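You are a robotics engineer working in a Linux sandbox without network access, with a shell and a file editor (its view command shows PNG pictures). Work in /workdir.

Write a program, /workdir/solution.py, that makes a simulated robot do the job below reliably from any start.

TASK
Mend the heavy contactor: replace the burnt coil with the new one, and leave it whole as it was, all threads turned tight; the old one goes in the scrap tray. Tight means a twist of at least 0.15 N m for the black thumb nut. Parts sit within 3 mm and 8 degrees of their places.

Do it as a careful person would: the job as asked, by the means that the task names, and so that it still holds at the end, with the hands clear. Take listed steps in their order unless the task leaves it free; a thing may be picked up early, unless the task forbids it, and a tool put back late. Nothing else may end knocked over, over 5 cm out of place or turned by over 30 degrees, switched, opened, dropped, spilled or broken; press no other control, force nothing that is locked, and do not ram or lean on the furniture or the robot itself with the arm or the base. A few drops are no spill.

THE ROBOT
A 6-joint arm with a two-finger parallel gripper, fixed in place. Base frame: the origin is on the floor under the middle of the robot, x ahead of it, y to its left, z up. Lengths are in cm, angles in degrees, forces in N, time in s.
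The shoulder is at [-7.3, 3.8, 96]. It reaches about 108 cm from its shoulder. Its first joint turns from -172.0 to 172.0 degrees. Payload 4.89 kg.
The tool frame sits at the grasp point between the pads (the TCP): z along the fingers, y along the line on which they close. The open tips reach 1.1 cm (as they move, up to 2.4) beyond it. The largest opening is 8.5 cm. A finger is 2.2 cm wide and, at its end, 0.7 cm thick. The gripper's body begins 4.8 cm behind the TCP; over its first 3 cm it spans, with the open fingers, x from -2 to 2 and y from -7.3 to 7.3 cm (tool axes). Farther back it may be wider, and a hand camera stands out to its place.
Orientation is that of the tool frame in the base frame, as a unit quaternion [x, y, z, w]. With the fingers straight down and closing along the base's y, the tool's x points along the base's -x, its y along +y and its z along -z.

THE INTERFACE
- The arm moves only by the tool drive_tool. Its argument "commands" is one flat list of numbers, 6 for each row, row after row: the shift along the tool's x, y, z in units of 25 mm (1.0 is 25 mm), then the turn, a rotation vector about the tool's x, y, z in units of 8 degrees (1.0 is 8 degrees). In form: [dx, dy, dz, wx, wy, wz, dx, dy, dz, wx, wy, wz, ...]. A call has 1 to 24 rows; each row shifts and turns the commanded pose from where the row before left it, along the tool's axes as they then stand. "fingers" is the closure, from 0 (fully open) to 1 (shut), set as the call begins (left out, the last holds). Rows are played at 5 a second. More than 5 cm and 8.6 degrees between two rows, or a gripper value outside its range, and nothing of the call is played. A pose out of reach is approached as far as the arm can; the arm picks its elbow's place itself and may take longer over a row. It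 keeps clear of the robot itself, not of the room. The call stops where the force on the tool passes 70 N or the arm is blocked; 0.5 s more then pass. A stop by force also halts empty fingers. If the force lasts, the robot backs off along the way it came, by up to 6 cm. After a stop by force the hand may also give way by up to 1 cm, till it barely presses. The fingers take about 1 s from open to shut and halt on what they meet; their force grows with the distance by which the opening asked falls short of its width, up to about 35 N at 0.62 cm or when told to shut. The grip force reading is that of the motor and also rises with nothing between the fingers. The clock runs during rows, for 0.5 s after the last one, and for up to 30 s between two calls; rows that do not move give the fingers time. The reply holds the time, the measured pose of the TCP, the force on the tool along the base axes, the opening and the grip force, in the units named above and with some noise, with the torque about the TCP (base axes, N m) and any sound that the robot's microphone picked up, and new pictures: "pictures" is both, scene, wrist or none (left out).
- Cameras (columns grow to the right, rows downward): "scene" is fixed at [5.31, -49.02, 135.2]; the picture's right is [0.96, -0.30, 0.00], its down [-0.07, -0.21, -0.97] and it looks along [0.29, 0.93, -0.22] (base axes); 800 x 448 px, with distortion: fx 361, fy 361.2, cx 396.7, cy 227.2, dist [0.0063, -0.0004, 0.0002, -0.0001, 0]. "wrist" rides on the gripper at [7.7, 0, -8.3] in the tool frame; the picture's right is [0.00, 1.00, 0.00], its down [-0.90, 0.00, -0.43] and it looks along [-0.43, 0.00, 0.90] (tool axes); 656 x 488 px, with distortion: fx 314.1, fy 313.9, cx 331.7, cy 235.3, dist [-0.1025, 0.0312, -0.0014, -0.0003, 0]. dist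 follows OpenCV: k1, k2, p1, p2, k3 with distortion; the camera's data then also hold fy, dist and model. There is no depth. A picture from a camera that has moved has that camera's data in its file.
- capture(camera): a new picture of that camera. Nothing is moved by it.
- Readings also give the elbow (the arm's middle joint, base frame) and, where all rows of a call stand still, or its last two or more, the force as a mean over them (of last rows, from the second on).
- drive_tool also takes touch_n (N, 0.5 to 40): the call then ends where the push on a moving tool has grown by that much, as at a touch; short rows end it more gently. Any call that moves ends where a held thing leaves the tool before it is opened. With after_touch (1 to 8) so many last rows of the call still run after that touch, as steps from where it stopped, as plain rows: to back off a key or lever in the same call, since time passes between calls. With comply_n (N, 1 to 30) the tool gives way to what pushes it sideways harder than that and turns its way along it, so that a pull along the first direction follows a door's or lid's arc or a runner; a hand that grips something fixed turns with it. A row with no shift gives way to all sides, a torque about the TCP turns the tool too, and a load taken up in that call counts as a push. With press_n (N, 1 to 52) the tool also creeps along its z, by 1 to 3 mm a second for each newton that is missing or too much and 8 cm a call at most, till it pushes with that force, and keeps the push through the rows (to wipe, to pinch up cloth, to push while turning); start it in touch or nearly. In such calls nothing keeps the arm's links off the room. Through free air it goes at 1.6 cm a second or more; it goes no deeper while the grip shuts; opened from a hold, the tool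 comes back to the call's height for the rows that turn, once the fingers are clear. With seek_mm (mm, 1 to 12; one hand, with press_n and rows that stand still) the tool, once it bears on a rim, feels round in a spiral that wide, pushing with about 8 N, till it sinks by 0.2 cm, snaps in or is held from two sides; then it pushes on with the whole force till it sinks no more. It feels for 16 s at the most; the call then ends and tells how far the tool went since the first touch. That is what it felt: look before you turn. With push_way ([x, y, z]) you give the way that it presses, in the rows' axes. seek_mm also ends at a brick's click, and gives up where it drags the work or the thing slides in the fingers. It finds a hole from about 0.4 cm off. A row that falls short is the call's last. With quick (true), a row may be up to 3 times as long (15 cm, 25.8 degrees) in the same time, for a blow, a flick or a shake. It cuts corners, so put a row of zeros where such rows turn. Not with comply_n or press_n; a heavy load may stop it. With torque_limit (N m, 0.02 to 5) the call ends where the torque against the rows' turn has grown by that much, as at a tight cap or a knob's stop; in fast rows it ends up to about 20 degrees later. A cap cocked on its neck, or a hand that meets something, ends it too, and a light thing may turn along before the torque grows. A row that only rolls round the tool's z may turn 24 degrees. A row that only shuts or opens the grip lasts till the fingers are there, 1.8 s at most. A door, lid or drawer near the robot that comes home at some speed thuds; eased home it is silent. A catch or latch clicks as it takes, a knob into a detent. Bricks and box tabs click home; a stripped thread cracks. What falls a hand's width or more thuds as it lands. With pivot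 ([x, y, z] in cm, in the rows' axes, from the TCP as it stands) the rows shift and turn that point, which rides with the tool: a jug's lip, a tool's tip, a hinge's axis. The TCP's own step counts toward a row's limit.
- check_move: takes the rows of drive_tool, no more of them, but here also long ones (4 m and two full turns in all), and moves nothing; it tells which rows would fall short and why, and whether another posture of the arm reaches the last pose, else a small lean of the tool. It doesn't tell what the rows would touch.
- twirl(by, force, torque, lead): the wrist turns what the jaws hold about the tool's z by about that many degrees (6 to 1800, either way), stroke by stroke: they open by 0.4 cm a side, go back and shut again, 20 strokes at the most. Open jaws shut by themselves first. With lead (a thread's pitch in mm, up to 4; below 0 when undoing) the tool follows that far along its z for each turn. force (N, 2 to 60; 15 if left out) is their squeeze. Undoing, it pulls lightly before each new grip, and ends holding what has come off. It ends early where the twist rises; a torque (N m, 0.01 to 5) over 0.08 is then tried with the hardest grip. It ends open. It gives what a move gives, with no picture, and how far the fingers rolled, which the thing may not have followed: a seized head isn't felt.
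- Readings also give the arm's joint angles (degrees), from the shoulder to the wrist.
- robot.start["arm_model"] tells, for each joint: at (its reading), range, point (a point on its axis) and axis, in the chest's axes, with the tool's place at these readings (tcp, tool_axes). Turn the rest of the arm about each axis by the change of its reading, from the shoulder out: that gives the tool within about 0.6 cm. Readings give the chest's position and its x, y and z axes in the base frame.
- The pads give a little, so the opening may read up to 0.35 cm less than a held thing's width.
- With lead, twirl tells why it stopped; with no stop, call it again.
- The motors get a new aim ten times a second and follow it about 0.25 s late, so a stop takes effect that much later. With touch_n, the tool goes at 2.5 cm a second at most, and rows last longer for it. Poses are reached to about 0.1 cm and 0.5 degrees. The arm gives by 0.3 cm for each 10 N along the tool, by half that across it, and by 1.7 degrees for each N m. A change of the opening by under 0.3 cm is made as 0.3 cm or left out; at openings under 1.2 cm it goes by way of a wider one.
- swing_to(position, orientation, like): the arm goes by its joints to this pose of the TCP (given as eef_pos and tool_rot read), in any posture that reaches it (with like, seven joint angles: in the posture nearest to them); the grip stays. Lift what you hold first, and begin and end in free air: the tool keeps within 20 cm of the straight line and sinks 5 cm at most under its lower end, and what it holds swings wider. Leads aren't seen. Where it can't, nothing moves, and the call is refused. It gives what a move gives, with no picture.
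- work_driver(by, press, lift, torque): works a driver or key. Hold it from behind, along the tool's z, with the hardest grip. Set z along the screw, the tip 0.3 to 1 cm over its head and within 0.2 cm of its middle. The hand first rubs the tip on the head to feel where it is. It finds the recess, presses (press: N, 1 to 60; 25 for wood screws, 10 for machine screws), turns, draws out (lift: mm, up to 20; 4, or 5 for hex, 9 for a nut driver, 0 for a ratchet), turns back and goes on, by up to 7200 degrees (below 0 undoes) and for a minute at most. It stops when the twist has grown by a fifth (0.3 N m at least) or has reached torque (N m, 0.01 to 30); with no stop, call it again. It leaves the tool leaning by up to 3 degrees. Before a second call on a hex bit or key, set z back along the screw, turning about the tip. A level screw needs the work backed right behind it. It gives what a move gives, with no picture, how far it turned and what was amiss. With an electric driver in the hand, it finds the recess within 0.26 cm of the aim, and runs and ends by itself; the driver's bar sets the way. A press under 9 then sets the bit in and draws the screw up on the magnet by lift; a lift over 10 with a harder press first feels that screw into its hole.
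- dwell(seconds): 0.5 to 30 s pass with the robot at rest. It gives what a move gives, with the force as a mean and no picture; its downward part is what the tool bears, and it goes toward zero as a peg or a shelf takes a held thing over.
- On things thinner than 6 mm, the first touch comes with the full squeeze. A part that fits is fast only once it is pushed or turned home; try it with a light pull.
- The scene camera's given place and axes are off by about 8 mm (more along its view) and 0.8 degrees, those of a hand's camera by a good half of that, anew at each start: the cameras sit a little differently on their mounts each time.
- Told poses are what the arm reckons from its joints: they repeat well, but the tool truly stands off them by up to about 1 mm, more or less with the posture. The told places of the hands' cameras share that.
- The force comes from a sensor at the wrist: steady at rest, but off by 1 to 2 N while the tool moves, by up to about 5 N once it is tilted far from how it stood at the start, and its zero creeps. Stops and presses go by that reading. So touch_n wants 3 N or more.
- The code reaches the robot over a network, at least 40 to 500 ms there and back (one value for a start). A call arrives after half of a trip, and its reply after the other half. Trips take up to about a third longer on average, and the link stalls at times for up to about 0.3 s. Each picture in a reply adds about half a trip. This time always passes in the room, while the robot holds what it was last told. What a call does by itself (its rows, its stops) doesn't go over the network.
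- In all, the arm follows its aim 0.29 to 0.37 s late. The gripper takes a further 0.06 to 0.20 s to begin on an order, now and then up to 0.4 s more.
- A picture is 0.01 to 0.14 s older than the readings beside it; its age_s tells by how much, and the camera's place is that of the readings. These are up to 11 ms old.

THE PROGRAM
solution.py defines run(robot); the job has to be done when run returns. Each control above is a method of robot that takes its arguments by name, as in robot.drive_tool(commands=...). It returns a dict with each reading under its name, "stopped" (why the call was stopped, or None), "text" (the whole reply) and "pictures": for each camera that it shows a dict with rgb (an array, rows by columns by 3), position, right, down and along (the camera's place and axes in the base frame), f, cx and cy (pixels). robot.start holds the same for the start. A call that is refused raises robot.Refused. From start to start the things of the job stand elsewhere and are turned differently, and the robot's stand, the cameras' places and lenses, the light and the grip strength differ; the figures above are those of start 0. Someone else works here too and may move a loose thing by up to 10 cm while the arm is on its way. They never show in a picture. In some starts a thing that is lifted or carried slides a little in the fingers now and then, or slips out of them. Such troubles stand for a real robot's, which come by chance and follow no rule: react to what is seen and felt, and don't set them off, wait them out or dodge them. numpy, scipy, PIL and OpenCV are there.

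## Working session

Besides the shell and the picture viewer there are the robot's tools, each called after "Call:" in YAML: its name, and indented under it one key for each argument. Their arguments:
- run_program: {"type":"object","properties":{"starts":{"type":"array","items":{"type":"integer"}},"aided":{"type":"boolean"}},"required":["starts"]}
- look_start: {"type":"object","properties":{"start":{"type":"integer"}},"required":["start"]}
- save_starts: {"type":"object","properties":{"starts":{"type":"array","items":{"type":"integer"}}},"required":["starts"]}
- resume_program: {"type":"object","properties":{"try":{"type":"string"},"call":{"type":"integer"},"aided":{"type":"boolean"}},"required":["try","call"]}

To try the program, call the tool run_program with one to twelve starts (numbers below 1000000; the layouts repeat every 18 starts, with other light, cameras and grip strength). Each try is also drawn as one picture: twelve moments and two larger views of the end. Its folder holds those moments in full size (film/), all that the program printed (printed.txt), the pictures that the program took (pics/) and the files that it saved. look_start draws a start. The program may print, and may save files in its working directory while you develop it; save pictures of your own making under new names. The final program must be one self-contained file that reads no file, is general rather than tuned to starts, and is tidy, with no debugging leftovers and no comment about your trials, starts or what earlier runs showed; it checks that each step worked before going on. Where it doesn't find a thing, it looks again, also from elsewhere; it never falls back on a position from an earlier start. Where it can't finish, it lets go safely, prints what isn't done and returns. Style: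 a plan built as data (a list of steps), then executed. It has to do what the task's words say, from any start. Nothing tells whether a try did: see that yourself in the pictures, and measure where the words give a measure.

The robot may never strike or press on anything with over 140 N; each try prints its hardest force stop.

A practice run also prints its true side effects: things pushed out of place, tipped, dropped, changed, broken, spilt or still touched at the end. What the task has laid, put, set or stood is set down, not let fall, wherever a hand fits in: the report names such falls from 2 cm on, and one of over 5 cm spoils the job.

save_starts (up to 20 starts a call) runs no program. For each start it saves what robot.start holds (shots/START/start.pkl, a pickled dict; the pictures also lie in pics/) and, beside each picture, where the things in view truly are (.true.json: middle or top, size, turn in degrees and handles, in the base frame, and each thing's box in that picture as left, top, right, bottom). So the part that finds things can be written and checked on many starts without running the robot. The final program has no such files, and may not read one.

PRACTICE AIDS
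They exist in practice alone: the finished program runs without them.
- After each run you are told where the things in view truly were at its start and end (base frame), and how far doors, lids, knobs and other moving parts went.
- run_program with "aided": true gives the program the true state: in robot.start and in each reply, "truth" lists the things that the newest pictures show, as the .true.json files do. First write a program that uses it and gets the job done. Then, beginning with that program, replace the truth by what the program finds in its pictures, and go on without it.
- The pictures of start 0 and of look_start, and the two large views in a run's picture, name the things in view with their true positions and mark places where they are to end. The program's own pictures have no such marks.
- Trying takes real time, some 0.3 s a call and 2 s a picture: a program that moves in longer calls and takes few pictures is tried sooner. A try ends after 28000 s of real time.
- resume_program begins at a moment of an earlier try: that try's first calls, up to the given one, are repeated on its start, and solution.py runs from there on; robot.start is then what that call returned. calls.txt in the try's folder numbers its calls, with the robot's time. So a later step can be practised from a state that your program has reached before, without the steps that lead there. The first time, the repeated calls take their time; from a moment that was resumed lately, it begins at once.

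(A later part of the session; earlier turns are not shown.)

```bash
cd /workdir && cat src/c_arm.py src/d_world.py
```

```text
# --------------------------------------------------------------------------------------------- arm

FULL_OPENING = 8.5

Posture = collections.namedtuple('Posture', 'first last spare joints')


class Unfinished(Exception):
    """The job cannot go on."""


def pointing_down(place, yaw, pitch=0.0):
    """A tool pose with the fingers down and the camera looking along `yaw`; `pitch` lowers the camera."""
    return pose(place, yaw, 180 - pitch)


def lean_and_yaw(tool):
    """A tool pose as a turn about the vertical and then a lean (a level rotation vector)."""
    lean = turn_onto(-Z, tool[:3, 2])
    return lean, heading(Rotation.from_rotvec(-lean, degrees=True).apply(-tool[:3, 0]))


def closure(opening):
    return float(np.clip(1 - opening / FULL_OPENING, 0, 1))


def thinned(path, step):
    """The fewest of the poses, the last among them, that lie at most `step` and 8 degrees apart."""
    kept = [path[0]]
    for before, tool in zip(path, path[1:]):
        if np.linalg.norm(tool[:3, 3] - kept[-1][:3, 3]) > step or angle_between(tool, kept[-1]) > 8.2:
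            kept.append(before)
    return kept + [path[-1]]


def nearest_on(path, place):
    """The pose along the path that lies nearest to the place."""
    between = [shifted(a, share * (b - a)[:3, 3]) for a, b in zip(path, path[1:]) for share in np.linspace(0, 1, 26)]
    return min(between, key=lambda tool: np.linalg.norm(tool[:3, 3] - place))


class Arm:
    """Drives the tool along lists of poses and keeps track of the pose last commanded."""

    def __init__(self, robot):
        self.robot, self.mount = robot, np.zeros(6)
        model = robot.start['arm_model']
        points, axes = np.array(model['point']), np.array(model['axis'])
        self.shoulder = points[0] + robot.start['chest position']
        self.upper_arm, self.forearm = np.linalg.norm(np.cross(points[[1, 3]] - points[[3, 4]], axes[1]), axis=1)
        self.stretch = self.upper_arm + self.forearm
        self.side_offset = (points[6] - points[0]) @ axes[1]
        self.wrist_length = abs((points[6] - points[4]) @ axes[5])
        self.tool_length = abs((model['tcp'] - points[5]) @ axes[6])
        self.note(robot.start)
        self.aim = self.tool

    def note(self, reply):
        self.reply, self.opening = reply, reply['gripper_width']
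        self.tool = pose(reply['eef_pos'])
        self.tool[:3, :3] = Rotation.from_quat(reply['tool_rot']).as_matrix()

    def posture(self, tool):
        """For a tool pose: the first and last joints' angles, the reach to spare, and the places of the
        wrist's three joints and the elbow."""
        outer = tool[:3, 3] - self.tool_length * tool[:3, 2]
        out = outer - self.shoulder
        first = heading(out) - np.degrees(np.arcsin(min(1, self.side_offset / np.hypot(*out[:2]))))
        side = along(first + 90)
        link = unit(np.cross(tool[:3, 2], side))
        inner = outer - self.wrist_length * link
        end = inner - self.side_offset * side
        reach, way = np.linalg.norm(end - self.shoulder), unit(end - self.shoulder)
        ahead = (reach ** 2 + self.upper_arm ** 2 - self.forearm ** 2) / (2 * reach)
        elbow = self.shoulder + ahead * way + np.sqrt(max(0, self.upper_arm ** 2 - ahead ** 2)) * np.cross(way, side)
        last = heading([-link @ tool[:3, 0], link @ tool[:3, 1]])
        return Posture(first, last, self.stretch - reach, np.array([outer, inner, end, elbow]))

    def glide(self, start, end, step=4.0, turn_step=8.0):
        """Poses from start to end, turning the way that the last joint's range allows."""
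        (lean, yaw), (end_lean, end_yaw) = lean_and_yaw(start), lean_and_yaw(end)
        before, after = self.posture(start), self.posture(end)
        turn = after.first - after.last - before.first + before.last
        turn += wrap(end_yaw - yaw - turn)
        shift, tip = end[:3, 3] - start[:3, 3], end_lean - lean
        count = int(max(np.linalg.norm(shift) / step, (abs(turn) + np.linalg.norm(tip)) / turn_step)) + 1
        shares = np.arange(1, count + 1)[:, None] / count
        turned = nudged(pointing_down(start[:3, 3], yaw), shares * [*shift, 0, 0, turn])
        return list(nudged(turned, np.pad(lean + shares * tip, ((0, 0), (3, 0)))))

    def follow(self, path, look=False, **options):
        """Drive through the poses; tells whether the tool got to the last one."""
        path = [self.aim, *path] + [path[-1]] * (2 if look else 0)
        changes = [np.linalg.inv(a) @ b for a, b in zip(path, path[1:])]
        rows = [[*(c[:3, 3] / 2.5), *(Rotation.from_matrix(c[:3, :3]).as_rotvec(degrees=True) / 8)] for c in changes]
        for first in range(0, len(rows), 24):
            pictures = 'wrist' if look and first + 24 >= len(rows) else 'none'
            commands = np.ravel(rows[first:first + 24]).tolist()
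            self.note(self.robot.drive_tool(commands=commands, pictures=pictures, **options))
            if self.reply['stopped']:
                break
        error = self.tool[:3, 3] - path[-1][:3, 3]
        if self.reply['stopped'] or np.linalg.norm(error) > 1.0 or angle_between(self.tool, path[-1]) > 5:
            on_path = "row's line" in (self.reply['stopped'] or '')
            self.aim = nearest_on(path, self.tool[:3, 3]) if on_path else self.tool
            return False
        self.aim = path[-1]
        if look and np.linalg.norm(self.reply['wrist_force']) < 4:
            twist = Rotation.from_matrix(self.tool[:3, :3] @ self.aim[:3, :3].T).as_rotvec(degrees=True)
            self.aim = nudged(self.aim, 0.2 * np.concatenate([error, twist]))
        return True

    def move(self, end, step=4.0, **options):
        return self.follow(self.glide(self.aim, end, step), **options)

    def rise(self, height, step=2.0, **options):
        return self.move(shifted(self.aim, height * Z), step, **options)

    def set_fingers(self, opening):
        self.note(self.robot.drive_tool(commands=[0.0] * 6, fingers=closure(opening)))

    def twirl(self, **options):
        self.note(self.robot.twirl(**options))
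        self.aim = self.tool

    def view(self):
        """The view that came with the last reply, or else a new one."""
        if 'wrist' not in (self.reply.get('pictures') or {}):
            self.note(self.robot.drive_tool(commands=[0.0] * 6, pictures='wrist'))
        return View(self.reply['pictures']['wrist'], self.tool, self.opening, self.mount)


# ------------------------------------------------------------------------------------------- parts

NUT_START = 0.6         # how far above its seat a nut rests on the start of the thread
TRAY_FLOOR = 0.4
SEEN = 0.5              # share of a model's edges that shows a part to be where it is expected
FOUND = 0.62            # rating that shows a part to be where it was not expected

# Ways in which a part can lie on the bench, as (pitch, roll).
UPRIGHT = [(0, 0)]
ANY_FACE = UPRIGHT + [(0, 180), (0, 90), (0, -90), (90, 0), (-90, 0)]

# Colours, as ranges of shade and of blueness; both are logarithms of ratios to the bench's wood.
BLACK = [(-9, -0.6), (-1.1, 9)]
BROWN = [(-9, -0.5), (-9, -0.12)]
PALE = [(-2.2, 9), (-0.25, 9)]
SHINY = [(-9, 9), (-0.7, 9)]


class Part:
    """A loose thing. `seat` is its place in the contactor; `turns` leave it looking the same."""

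    def __init__(self, shape, size, colour, seat, turns, attitudes):
        self.shape, self.size, self.colour, self.seat = shape, np.array(size), np.array(colour), seat
        self.turns, self.attitudes = turns, attitudes
        self.round = len(turns) > 2
        self.skin = shape.skin(0.7)
        self.pose = self.last_pose = self.first_pose = None
        self.doubt = None       # a view that should have shown the part but did not
        self.fallen = False

    def middle(self, where):
        return apply(where, self.size[2] / 2 * Z)

    def bottom(self, where):
        return apply(where, self.skin)[:, 2].min()

    def spins(self, where):
        """Whether a turn about the vertical leaves the part looking the same."""
        return self.round and abs(where[2, 2]) > 0.97

    def overturned(self, where):
        return where @ pose(self.size[2] * Z, roll=180)

    def placed(self, where):
        self.pose, self.doubt = where, None
        self.last_pose = self.last_pose if where is None else where


def make_parts():
    any_turn, half_turn = range(0, 360, 45), (0, 180)
    coil = [(0, 0, 1.8), half_turn, ANY_FACE + [(0, 163)]]
    parts = {
        'arc cover': Part(COVER, (12, 3, 1.4), PALE, (0, 0, 9.4), [0], ANY_FACE),
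        'terminal head': Part(HEAD, (12, 5.6, 2.4), PALE, (0, 0, 7), [0], ANY_FACE),
        'magnet carrier': Part(CARRIER, (8, 4, 2.8), BLACK, (0, 0, 5.4), [0], ANY_FACE + [(0, 55)]),
        'burnt coil': Part(COIL, (5.8, 4.6, 2.8), BROWN, *coil),
        'new coil': Part(COIL, (5.8, 4.6, 2.8), PALE, *coil),
        'scrap tray': Part(TRAY, (12, 10, 2.6), BROWN, None, half_turn, UPRIGHT),
    }
    for side, stud, peg in zip(('left', 'right'), STUDS, PEGS):
        parts[f'{side} nut'] = Part(NUT, (2.4, 2.4, 1.4), BLACK, (stud, 0, 10.8), any_turn, ANY_FACE[:4])
        parts[f'{side} spring'] = Part(SPRING, (1.5, 1.5, 2.2), SHINY, (peg, 0, 4.6), any_turn, UPRIGHT + [(0, 90)])
    return dict(sorted(parts.items(), key=lambda item: -item[1].size.prod()))


class World:
    """What is known of the contactor, the bench and the parts, and how pictures add to it."""

    def __init__(self):
        self.parts = make_parts()
        self.tray = self.parts['scrap tray']
        self.frame = self.bench = None
        self.survey = None      # views from before anything was touched, and the things in them

    def things(self, *but):
        placed = [part for part in self.parts.values() if part.pose is not None and part not in but]
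        return [(BASE, self.frame)] + [(part.shape, part.pose) for part in placed]

    def level(self):
        return self.frame[2, 3]

    def yaw(self):
        return heading(self.frame[:, 0])

    def over(self, place, yaw):
        return self.frame @ pointing_down(place, yaw)

    def seat(self, part):
        return self.frame @ pose(part.seat)

    def is_seated(self, part, where):
        if part.seat is None or where is None:
            return False
        error = np.linalg.inv(self.seat(part)) @ where
        rise = 0.25 + (NUT_START if part.shape is NUT else 0)
        return (np.hypot(*error[:2, 3]) < 0.3 and -0.3 < error[2, 3] < rise and tilt(error) < 6
                and (part.round or abs(wrap(heading(error[:, 0]), 180)) < 6))

    def has_arrived(self, part, goal):
        if goal == 'seat' or part.pose is None:
            return self.is_seated(part, part.pose)
        height, skin = part.bottom(part.pose) - self.level(), apply(part.pose, part.skin)
        if goal == 'tray':
            inside = np.abs(apply(np.linalg.inv(self.tray.pose), skin)[:, :2]) < self.tray.size[:2] / 2
            return inside.all() and height < TRAY_FLOOR + 0.4 and tilt(part.pose) < 8
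        return tilt(part.pose) < 5 and height < 0.25 and gaps(skin, self.things(part)).min() > 0.9

    # ---- checking parts where they are expected

    def is_missing(self, part, view):
        """Whether the view should show the part but does not."""
        if view is None or part.pose is None or np.linalg.norm(part.pose[:3, 3] - view.eye()) > 36:
            return False
        share, count = agreement(part.shape, part.pose, [view], self.things(part))
        return share < 0.25 and count > 0.6 * view.facing(part.shape, part.pose).sum()

    def review(self, view):
        for part in self.parts.values():
            if self.is_missing(part, view):
                part.doubt = view

    def fit_level(self, part, guess, view, reach):
        """The part's best pose near the guess, at the same height and tilt, and its share of edges found."""
        others, turn = self.things(part), 0 if part.spins(guess) else 1
        poses = nudged(guess, grid(span(reach, 0.15), span(reach, 0.15), [0], [0], [0], span(turn * 6 * reach, 2)))
        fits = [refine(part.shape, start, [view], others, [0.3, 0.3, 0, 0, 0, 2 * turn], (4, 2.5, 1.5))
                for start in [guess] + Matcher(part.shape, [view], others).best(poses, 0.15)]
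        fits = [fit for fit in fits if np.linalg.norm((fit - guess)[:3, 3]) < 1.5 * reach + 0.1] or [guess]
        return max(((fit, agreement(part.shape, fit, [view], others)[0]) for fit in fits), key=lambda pair: pair[1])

    def confirm(self, part, view, guess, reach):
        """Take the part's pose from the view if it is near the guess; tells whether it is."""
        where, share = self.fit_level(part, guess, view, reach)
        part.placed(where if share > SEEN else None)
        return share > SEEN

    # ---- finding parts that could be anywhere

    def let_down(self, part, poses, ground):
        """The poses moved up or down until the part lies on the ground."""
        points = np.random.default_rng(0).permutation(part.skin)[:100]
        points = np.vstack([points, part.shape.skin(99)[:40]])
        poses[:, 2, 3] += np.concatenate([self.bench.lift_needed(ground, apply(stack, points))
                                          for stack in np.array_split(poses, len(poses) // 2000 + 1)])
        return poses

    def candidates(self, part, centre, radius, attitudes):
        """Poses in which the part could lie around the centre: flat on a face, or askew on other things."""
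        heights = self.bench.heights(self.things(part))
        ground = cv2.morphologyEx(heights, cv2.MORPH_OPEN, np.ones((3, 3)))
        cells = apply(self.frame, self.bench.cells)
        wanted = np.linalg.norm((cells - centre)[:, :2], axis=1) < radius
        cells = cells[wanted & (part.round | (self.bench.cells % 1 == 0).all(1))]
        turned = []
        for pitch, roll in attitudes:
            period = 360 if roll % 90 or part.shape is NUT else 180
            yaws = [0] if part.spins(pose(pitch=pitch, roll=roll)) else np.arange(0, period, 15 if part.round else 7.5)
            turned += [pose(yaw=yaw, pitch=pitch, roll=roll) for yaw in yaws]
        poses = np.tile(turned, (len(cells), 1, 1))
        poses[:, :3, 3] = np.repeat(cells, len(turned), axis=0) - poses[:, :3, 2] * part.size[2] / 2
        poses = [self.let_down(part, poses, ground)]
        cells = cells[self.bench.read(cv2.dilate(heights, np.ones((2 * int(part.size[0]) + 1,) * 2)), cells) > 0]
        if len(attitudes) > 1 and len(cells):
            random, count = np.random.default_rng(0), int(np.clip(60 * len(cells), 8000, 20000))
            for layer, spread in itertools.product((ground, heights), (15, 90)):
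                places = random.choice(cells, count) + random.uniform(-0.5, 0.5, (count, 3))
                changes = np.hstack([places, random.normal(0, spread, (count, 3)) * [1, 1, 1.5]])
                poses.append(self.let_down(part, nudged(pose(yaw=self.yaw()), changes), layer))
        return np.concatenate(poses)

    def flattened(self, part, where):
        """The pose of rest that this one comes close to, on the part's seat or flat on something, or None."""
        if part.shape is SPRING and tilt(where) > 90:
            where = part.overturned(where)
        up = where[2, :3]
        upward = unit(up * [1, 1, 0]) if part.round and abs(up[2]) < 0.7 else np.sign(up) * (abs(up) == abs(up).max())
        turn = turn_onto(where[:3, :3] @ upward, Z)
        flat = nudged(where, [0, 0, 0, *turn])
        flat = shifted(flat, part.middle(where) - part.middle(flat))
        levels = [0, TRAY_FLOOR, 0.8] + ([part.seat[2]] if part.seat else [])
        drop = min((part.bottom(flat) - self.level() - level for level in levels), key=abs)
        return shifted(flat, -drop * Z) if np.linalg.norm(turn) < 2 + 36 / part.size[0] and abs(drop) < 0.4 else None

    def is_at_rest(self, part, where):
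        """Whether the part's middle lies over the places at which it touches the bench or other things."""
        skin = apply(where, part.skin)
        touches = skin[(skin[:, 2] < self.level() + 0.2) | (gaps(skin, self.things(part)) < 0.25), :2]
        hull = cv2.convexHull(np.float32(touches)) if len(touches) else None
        return hull is not None and cv2.pointPolygonTest(hull, part.middle(where)[:2].tolist(), True) > -0.15

    def has_its_colour(self, part, where, views):
        skin, things = apply(where, part.skin), self.things(part) + [(part.shape, where)]
        colours = np.vstack([view.colours(skin)[view.sees(skin, things)] for view in views]) - self.bench.wood
        if len(colours) < 5:
            return False
        colour = np.array([np.percentile(colours[:, 1], 25), np.median(colours[:, 2] - colours[:, 0])])
        return (part.colour[:, 0] < colour).all() and (colour < part.colour[:, 1]).all()

    def rating(self, part, where, views, masks):
        """How sure it is that the part lies at this pose, and on how many edge samples that rests."""
        others, middle = self.things(part), part.middle(where)
        share, count = agreement(part.shape, where, views, others, masks)
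        twins = [part.middle(other) for shape, other in others if shape is part.shape]
        if (share < 0.3 or count < 15 * len(views) or part.bottom(where) < self.level() - 0.3
                or any(np.linalg.norm(twin - middle) < 0.8 * part.size.min() for twin in twins)):
            return 0, count
        share -= 0.3 * (not self.has_its_colour(part, where, views)) + 0.15 * (not self.is_at_rest(part, where))
        if self.is_seated(part, where):
            return share + 0.1, count
        if self.survey and np.linalg.norm(middle - part.middle(part.first_pose)) > 2:
            share -= max(0, agreement(part.shape, where, *self.survey)[0] - 0.35)
        return share, count

    def locate(self, part, views, centre, radius, attitudes, hints=()):
        """The likeliest poses of the part around the centre, each with its rating, best first."""
        others = self.things(part)
        matcher = Matcher(part.shape, views, others)
        starts = matcher.best(self.candidates(part, centre, radius, attitudes), 0.3 if part.round else 0.5, 24)
        starts = matcher.best(matcher.improve(starts, part.size[0]), 0.14, 6) + starts[:3] + list(hints)
        if len(attitudes) > 1:
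            starts += [part.overturned(start) for start in starts[:2] + list(hints)]
        if part.last_pose is not None:
            starts += [part.last_pose, self.seat(part)] if part.seat else [part.last_pose]
        rated = []
        for start in starts:
            fits = [refine(part.shape, start, views, others, [0.3] * 3 + [5] * 3, (4, 2.5, 1.5))]
            for flat in (self.flattened(part, fits[0]), self.flattened(part, start)):
                if flat is not None and len(fits) == 1:
                    freedom = [0.3, 0.3, 0, 0, 0, 0 if part.spins(flat) else 2]
                    fits.append(refine(part.shape, flat, views, others, freedom, (3, 1.5)))
            for fit, bonus in zip(fits, (0, 0.08)):
                rating, count = self.rating(part, fit, views, matcher.masks)
                rated.append(((rating + bonus - 0.3) * np.sqrt(count), fit, rating + bonus))
        return [(fit, rating) for _, fit, rating in sorted(rated, key=lambda entry: -entry[0]) if rating > 0.4]
```

```bash
cd /workdir && cat src/e_plan.py
```

```text
# ---------------------------------------------------------------------------------------- planning

TRAVEL_HEIGHT = 14.0    # of the empty hand over the bench, clear of the studs
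CARRY_HEIGHT = 4.0      # of a carried part over the bench, clear of other loose parts
APPROACH = 5.5          # distance from which the hand looks at a part before it takes it
ARM_RADIUS = 7.5        # of the wrist's joints and the forearm, with some room to spare
FORBIDDEN = 100.0       # cost of what cannot be done

Grasp = collections.namedtuple('Grasp', 'tool width opening target goal')


def backed(tool, distance):
    return tool @ pose(-distance * Z)


def lean_cost(tool):
    lean = 180 - tilt(tool)
    return 0.06 * lean + 0.001 * lean ** 2


def quarter_turns(part, up):
    """How many quarter turns in the hand bring the part upright; `up` is the vertical in its own frame."""
    if abs(up[2]) > 0.8:
        return 0 if up[2] > 0 else 2
    return 2 if part.size[0] > FULL_OPENING - 1 and abs(up[1]) > abs(up[0]) else 1


class Planner:
    """Chooses viewpoints, routes, places to put things, and grasps."""

    def __init__(self, world, arm):
        self.world, self.arm = world, arm
        self.failed = []        # tool poses at which a part could not be taken

    # ---- what the arm can do

    def strain(self, *tools):
        """A cost for poses near the ends of the arm's reach or of its last joint's range."""
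        postures = [self.arm.posture(tool) for tool in tools]
        spare, last = min(posture.spare for posture in postures), max(abs(posture.last) for posture in postures)
        return max(0, 3 - spare) + FORBIDDEN * (spare < 0.6 or last > 168)

    def within_reach(self, tool, spare=1.5):
        while self.arm.posture(tool).spare < spare:
            tool = shifted(tool, -0.5 * unit((tool[:3, 3] - self.arm.shoulder) * [1, 1, 0]))
        return tool

    def arm_points(self, tool):
        """Points along the wrist and the outer half of the forearm."""
        joints = self.arm.posture(tool).joints
        between = [joints[i] + share * (joints[i + 1] - joints[i])
                   for i, shares in enumerate([(0, 0.5), (0, 0.5), (0, 0.15, 0.3, 0.45)]) for share in shares]
        return np.array(between)

    def crowding(self, tools, opening, things):
        """A cost for how near the hand, at these poses, and the arm, at the first one, come to the things."""
        bench, (points, room) = self.world.bench, hand_points(round(float(opening), 1))
        hand, arm = np.vstack(apply(np.array(tools), points)), self.arm_points(tools[0])
        gap = np.minimum(gaps(hand, things), hand[:, 2] - self.world.level() + 0.1)
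        arm_gap = np.minimum(gaps(arm, things, 2 * ARM_RADIUS), arm[:, 2] - self.world.level()).min() - ARM_RADIUS
        behind = max(0, bench.lift_needed(bench.grown_backdrop(0), hand),
                     bench.lift_needed(bench.grown_backdrop(ARM_RADIUS - 2), arm))
        return (15 * max(0, (np.tile(room, len(tools)) - gap).max()) + 3 * max(0, 1.5 - arm_gap) + 5 * behind
                + FORBIDDEN * (min(gap.min(), arm_gap) < 0))

    def vantage(self, point, distance):
        """Two tool poses for views of a point from different sides."""
        world, chosen = self.world, []
        height = max(point[2] + distance - 6, world.level() + distance)
        poses = [self.within_reach(pointing_down([*point[:2], height] + back * along(yaw), yaw))
                 for back in (0, -4) for yaw in world.yaw() + np.arange(0, 360, 45)]

        def cost(tool):
            eye = apply(tool, CAMERA_PLACE)
            hidden = blocked(point + grid((-1, 1), (-1, 1), [0.5]), eye, world.things()).mean()
            alike = sum(np.exp(-np.linalg.norm(eye - apply(other, CAMERA_PLACE)) / 6) for other in chosen)
            return (self.strain(tool) + self.crowding([tool], FULL_OPENING, world.things()) + 9 * alike + 4 * hidden
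                    - 0.3 * tool[:3, 0] @ self.arm.aim[:3, 0])

        for _ in range(2):
            chosen.append(poses.pop(np.argmin([cost(tool) for tool in poses])))
        return chosen

    def route(self, end, opening, cargo=None):
        """The shortest low way that clears everything, from over the tool to over `end`.
        `cargo` are points of a carried part, in the tool frame."""
        world, bench, arm, start = self.world, self.world.bench, self.arm, self.arm.aim
        heights = bench.heights(world.things())
        under_arm = np.maximum(bench.grown(heights, ARM_RADIUS + 1), bench.grown_backdrop(ARM_RADIUS - 2))
        under_hand = np.maximum(cv2.dilate(heights, np.ones((5, 5))), bench.grown_backdrop(0)) + 1.4
        under_hand = np.maximum(under_hand, TRAVEL_HEIGHT if cargo is None else CARRY_HEIGHT)
        points = hand_points(round(float(opening), 1))[0]
        points = points if cargo is None else np.vstack([points, cargo])
        across = (end - start)[:3, 3]
        detours = [[], [shifted(start, across)], [shifted(end, -across)]]
        detours += [[shifted(tool, 7 * along(world.yaw() + angle))]
                    for tool in (start, end) for angle in range(0, 360, 90)]
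        routes = []
        for stops in detours:
            legs = zip([start, *stops], [*stops, end])
            tools = np.array([start] + [tool for a, b in legs for tool in arm.glide(a, b, 0.75, 2.7)])
            need = bench.lift_needed(under_hand, apply(tools, points))
            arms = np.array([self.arm_points(tool) for tool in tools[::2]])
            need[::2] = np.maximum(need[::2], bench.lift_needed(under_arm, arms))
            need[[0, -1]] = np.maximum(need[[0, -1]], 0)
            index = np.arange(len(need))
            need = (tools[:, 2, 3] + need - 1.1 * np.abs(index - index[:, None])).max(1)
            tools[:, 2, 3] = np.minimum(np.maximum.accumulate(need), np.maximum.accumulate(need[::-1])[::-1])
            over = tools[:, 2, 3] - world.level()
            routes.append((over.sum() + over.max() ** 2 + 30 * self.strain(*tools[::4]), list(tools)))
        tools = [self.within_reach(tool, 0.5) for tool in min(routes, key=lambda route: route[0])[1]]
        return thinned(tools, 4.0 if cargo is None else 2.9)

    # ---- where to put things

    def free_spots(self, part, things, footprint):
        """Places on the bare bench for a part with this footprint, each with a cost, best first."""
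        world, bench = self.world, self.world.bench
        room = bench.depth_within(bench.heights(things) == 0)
        places = np.pad(bench.cells[(bench.cells % 1 == 0).all(1) & (bench.to_rim.ravel() > 1)], ((0, 0), (0, 3)))
        turns = [0] if footprint[0] == footprint[1] else [0, 90, -90]
        spots = np.concatenate([world.frame @ nudged(pose(yaw=turn), places) for turn in turns])
        outline = apply(spots, filler(*footprint, 0, 0).skin(1.0))
        to_things, to_rim = (bench.read(layer, outline).min(1) for layer in (room, bench.to_rim))
        radius = np.linalg.norm((spots[:, :3, 3] - self.arm.shoulder)[:, :2], axis=1)
        wanted = 3 if tilt(part.last_pose) < 20 else 5
        cost = (1.5 * np.maximum(0, wanted - to_things) ** 2 + 0.15 * np.maximum(0, 6 + 3 * part.round - to_rim) ** 2
                + 0.15 * np.linalg.norm(spots[:, :2, 3] - part.last_pose[:2, 3], axis=1)
                + 0.5 * np.maximum(0, radius - self.arm.stretch)
                + 1.5 * (np.abs(spots[:, :3, 0] @ world.frame[:3, 0]) < 0.5))
        cost[(to_things < 1.5) | (to_rim < 1.0)] = np.inf
        grips = [pointing_down((tip_reach(part.size[1]) + 0.3) * Z, turn) for turn in (0, 180, 90, 270)]
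        for index in np.argsort(cost):
            hands = (spots[index] @ grip for grip in grips[:4 if part.round else 2] if np.isfinite(cost[index]))
            if any(self.strain(hand) + self.crowding([hand], part.size[1] + 1.6, things) < 1 for hand in hands):
                yield cost[index], spots[index]
                cost[np.abs(spots - spots[index]).max((1, 2)) < wanted - 0.5] = np.inf

    def parking_spots(self, part, footprint):
        """Free spots for the part that leave room for the larger parts still to be taken out."""
        world = self.world
        things = world.things(part)
        for other in world.parts.values():
            larger = other.size[:2].prod() > part.size[:2].prod()
            if larger and other.shape is not COIL and world.is_seated(other, other.pose):
                for _, spot in itertools.islice(self.free_spots(other, things, other.size[:2]), 1):
                    things.append((other.shape, spot))
        return (list(itertools.islice(self.free_spots(part, things, footprint), 6))
                or list(itertools.islice(self.free_spots(part, world.things(part), footprint), 6)))

    def targets(self, part, tool, goal, spots):
        """Where the part could go from this grip, as lists of (cost, pose) that differ only in place and heading.
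        If not to its goal, then onto the bench: upright, or a quarter turn nearer to upright."""
        world = self.world
        if goal == 'seat':
            seat = shifted(world.seat(part), (NUT_START if part.shape is NUT else 0) * Z)
            yield goal, [(0, seat @ pose(yaw=turn)) for turn in part.turns]
        if goal == 'tray':
            floor = shifted(world.tray.pose, TRAY_FLOOR * Z)
            yield goal, [(0.1 * (turn % 180 > 0), floor @ pose(yaw=turn)) for turn in range(0, 360, 45)]
        extra = 0 if goal == 'bench' else 15
        turns = part.turns if tilt(part.pose) < 20 or part.round else (0, 180)
        yield 'bench', [(extra + cost, spot @ pose(yaw=turn)) for cost, spot in spots(*part.size[:2]) for turn in turns]
        if tilt(part.pose) > 20:
            across = tool[:3, 1] @ part.pose[:3, :3]
            if abs(across[2]) < 0.5:
                ups = [unit(np.cross(across, Z)), unit(np.cross(Z, across)), -Z]
            else:
                ups = [unit(part.pose[2, :3] * [1, 1, 0])] if part.round else [X, -X, Y, -Y]
            for up in ups:
                lying = nudged(np.eye(4), [0, 0, 0, *turn_onto(up + 1e-6 * X, Z)])
                lying = shifted(lying, -part.middle(lying) * [1, 1, 0] - part.bottom(lying) * Z)
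                width = round(2 * np.linalg.norm(apply(lying, part.skin)[:, :2], axis=1).max())
                yield 'bench', [(extra + 22 * quarter_turns(part, up) + cost, spot @ pose(yaw=turn) @ lying)
                                for cost, spot in spots(width, width) for turn in range(0, 360, 45)]

    def outlook(self, part, where, things):
        """A cost for how hard it will be to give the part its next quarter turn from this pose."""
        left = quarter_turns(part, where[2, :3])
        if left == 0:
            return 0
        ways = [heading(where[:3, :3] @ side) for side in ([Z] if left == 1 else [X, -X])]
        hands = [backed(pointing_down(part.middle(where) + 0.5 * Z, way + turn, pitch), 2.3)
                 for way in ways for turn, pitch in ((180, 32), (0, -56))]
        return min(25, *(self.strain(hand, backed(hand, APPROACH)) + self.crowding([hand], 6, things) for hand in hands))

    # ---- how to take things

    def closing_lines(self, part):
        """The lines along which the fingers can close on the part, each with a cost and the part's width."""
        axes = part.pose[:3, :3].T
        if not part.round:
            return [(3 * (i != 1), axes[i], part.size[i]) for i in range(3) if part.size[i] < FULL_OPENING - 1]
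        if abs(axes[2, 2]) < 0.85:
            return [(0, unit(np.cross(axes[2], Z)), part.size[0]), (3, axes[2], part.size[2])]
        return [(0.2 * (turn > 0), unit(np.cross(axes[2], along(self.world.yaw() + turn))), part.size[0])
                for turn in (0, 45, 90, 135)]

    def grips(self, part):
        """Ways to close on the part as it lies: a cost, the tool's pose at its middle, and the width."""
        for (cost, line, width), sign, pitch in itertools.product(self.closing_lines(part), (1, -1), span(64, 8)):
            if abs(line[2]) < 0.85:
                across = sign * line
                ahead = unit(np.cross(across, -Z))
                tool = pose(part.middle(part.pose))
                tool[:3, :3] = np.array([ahead, across, np.cross(ahead, across)]).T
                tool = tool @ pose(pitch=-pitch)
                yield cost + lean_cost(tool), tool, width

    def reach_in(self, part, tool, width, target):
        """The tool pose with the pads as deep on the part as the ground allows, here and at the target."""
        extent = np.abs(tool[:3, 2] @ part.pose[:3, :3]) @ part.size / 2
        tool = backed(tool, tip_reach(width) - min(extent - 0.25, 1.0))
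        corners = grid((-1.15, 1.15), (-width / 2 - 0.8, width / 2 + 0.8), [tip_reach(width)])
        for where in (part.pose, target):
            carry = where @ np.linalg.inv(part.pose)
            up = carry[2, :3] - tool[:3, 1] * (carry[2, :3] @ tool[:3, 1])
            floor = part.bottom(where) + (0.25 if tilt(part.pose) < 10 else 0.12)
            tool = shifted(tool, max(0, floor - apply(carry @ tool, corners)[:, 2].min()) * up / max(up @ up, 0.3))
        return tool

    def entering(self, part, tool, width):
        """The cost of getting the open hand round the part and of lifting it, and the opening for that."""
        hover, choices = backed(tool, APPROACH), []
        for play, cost in ((1.6, 0), (0.7, 1)):
            opening = min(width + play, FULL_OPENING)
            poses = [tool, backed(tool, 2.5), hover, shifted(tool, 3 * Z)]
            cost += self.crowding(poses, opening, self.world.things(part))
            own = self.crowding([tool, hover, shifted(hover, 4 * Z)], opening, [(part.shape, part.pose)])
            choices.append((cost + FORBIDDEN * (own >= FORBIDDEN), opening))
        cost, opening = min(choices)
        tried = sum(np.linalg.norm((tool - other)[:3, 3]) < 1.5 and angle_between(tool, other) < 20
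                    for other in self.failed)
        return cost + 10 * tried + self.strain(tool, hover), opening

    def leaving(self, part, release, width):
        """The cost of letting go of the part and of drawing the hand back."""
        poses = [release, backed(release, 2.5), backed(release, APPROACH), shifted(release, 4 * Z)]
        return self.strain(*poses) + self.crowding(poses, min(width + 0.8, FULL_OPENING), self.world.things(part))

    def choose_grasp(self, part, goal):
        """The easiest way to take the part and to set it down at its goal, or on the way there."""
        arm, lowest, best = self.arm, 1.5 * FORBIDDEN, None

        @functools.lru_cache(None)
        def spots(*footprint):
            found = self.parking_spots(part, footprint)
            return [(cost - found[0][0], spot) for cost, spot in found]

        for grip_cost, grip, width in sorted(self.grips(part), key=lambda entry: entry[0]):
            for aim, targets in self.targets(part, grip, goal, spots):
                if not targets or grip_cost + targets[0][0] >= lowest:
                    continue
                tool = self.reach_in(part, grip, width, targets[0][1])
                hold = np.linalg.inv(tool) @ part.pose
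                releases = [target @ np.linalg.inv(hold) for _, target in targets]
                shortfall = max(0, part.middle(hold)[2] - tip_reach(width) + 0.2)
                cost = grip_cost + lean_cost(releases[0]) + 10 * shortfall
                if cost + targets[0][0] >= lowest or 180 - tilt(releases[0]) > (4 if aim == 'seat' else 68):
                    continue
                entering, opening = self.entering(part, tool, width)
                cost += entering + 0.002 * abs(arm.posture(tool).last - arm.posture(arm.aim).last)
                for (extra, target), release in zip(targets, releases if entering < FORBIDDEN else []):
                    total = cost + extra + 0.012 * abs(arm.posture(release).last - arm.posture(tool).last)
                    leaving = self.leaving(part, release, width) if total < lowest else FORBIDDEN
                    if leaving < FORBIDDEN and total + leaving < lowest:
                        total += leaving + self.outlook(part, target, self.world.things(part))
                        if total < lowest:
                            lowest, best = total, Grasp(tool, width, opening, target, aim)
        if best is None:
            raise Unfinished('the part lies where the hand cannot take it')
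        return best
```

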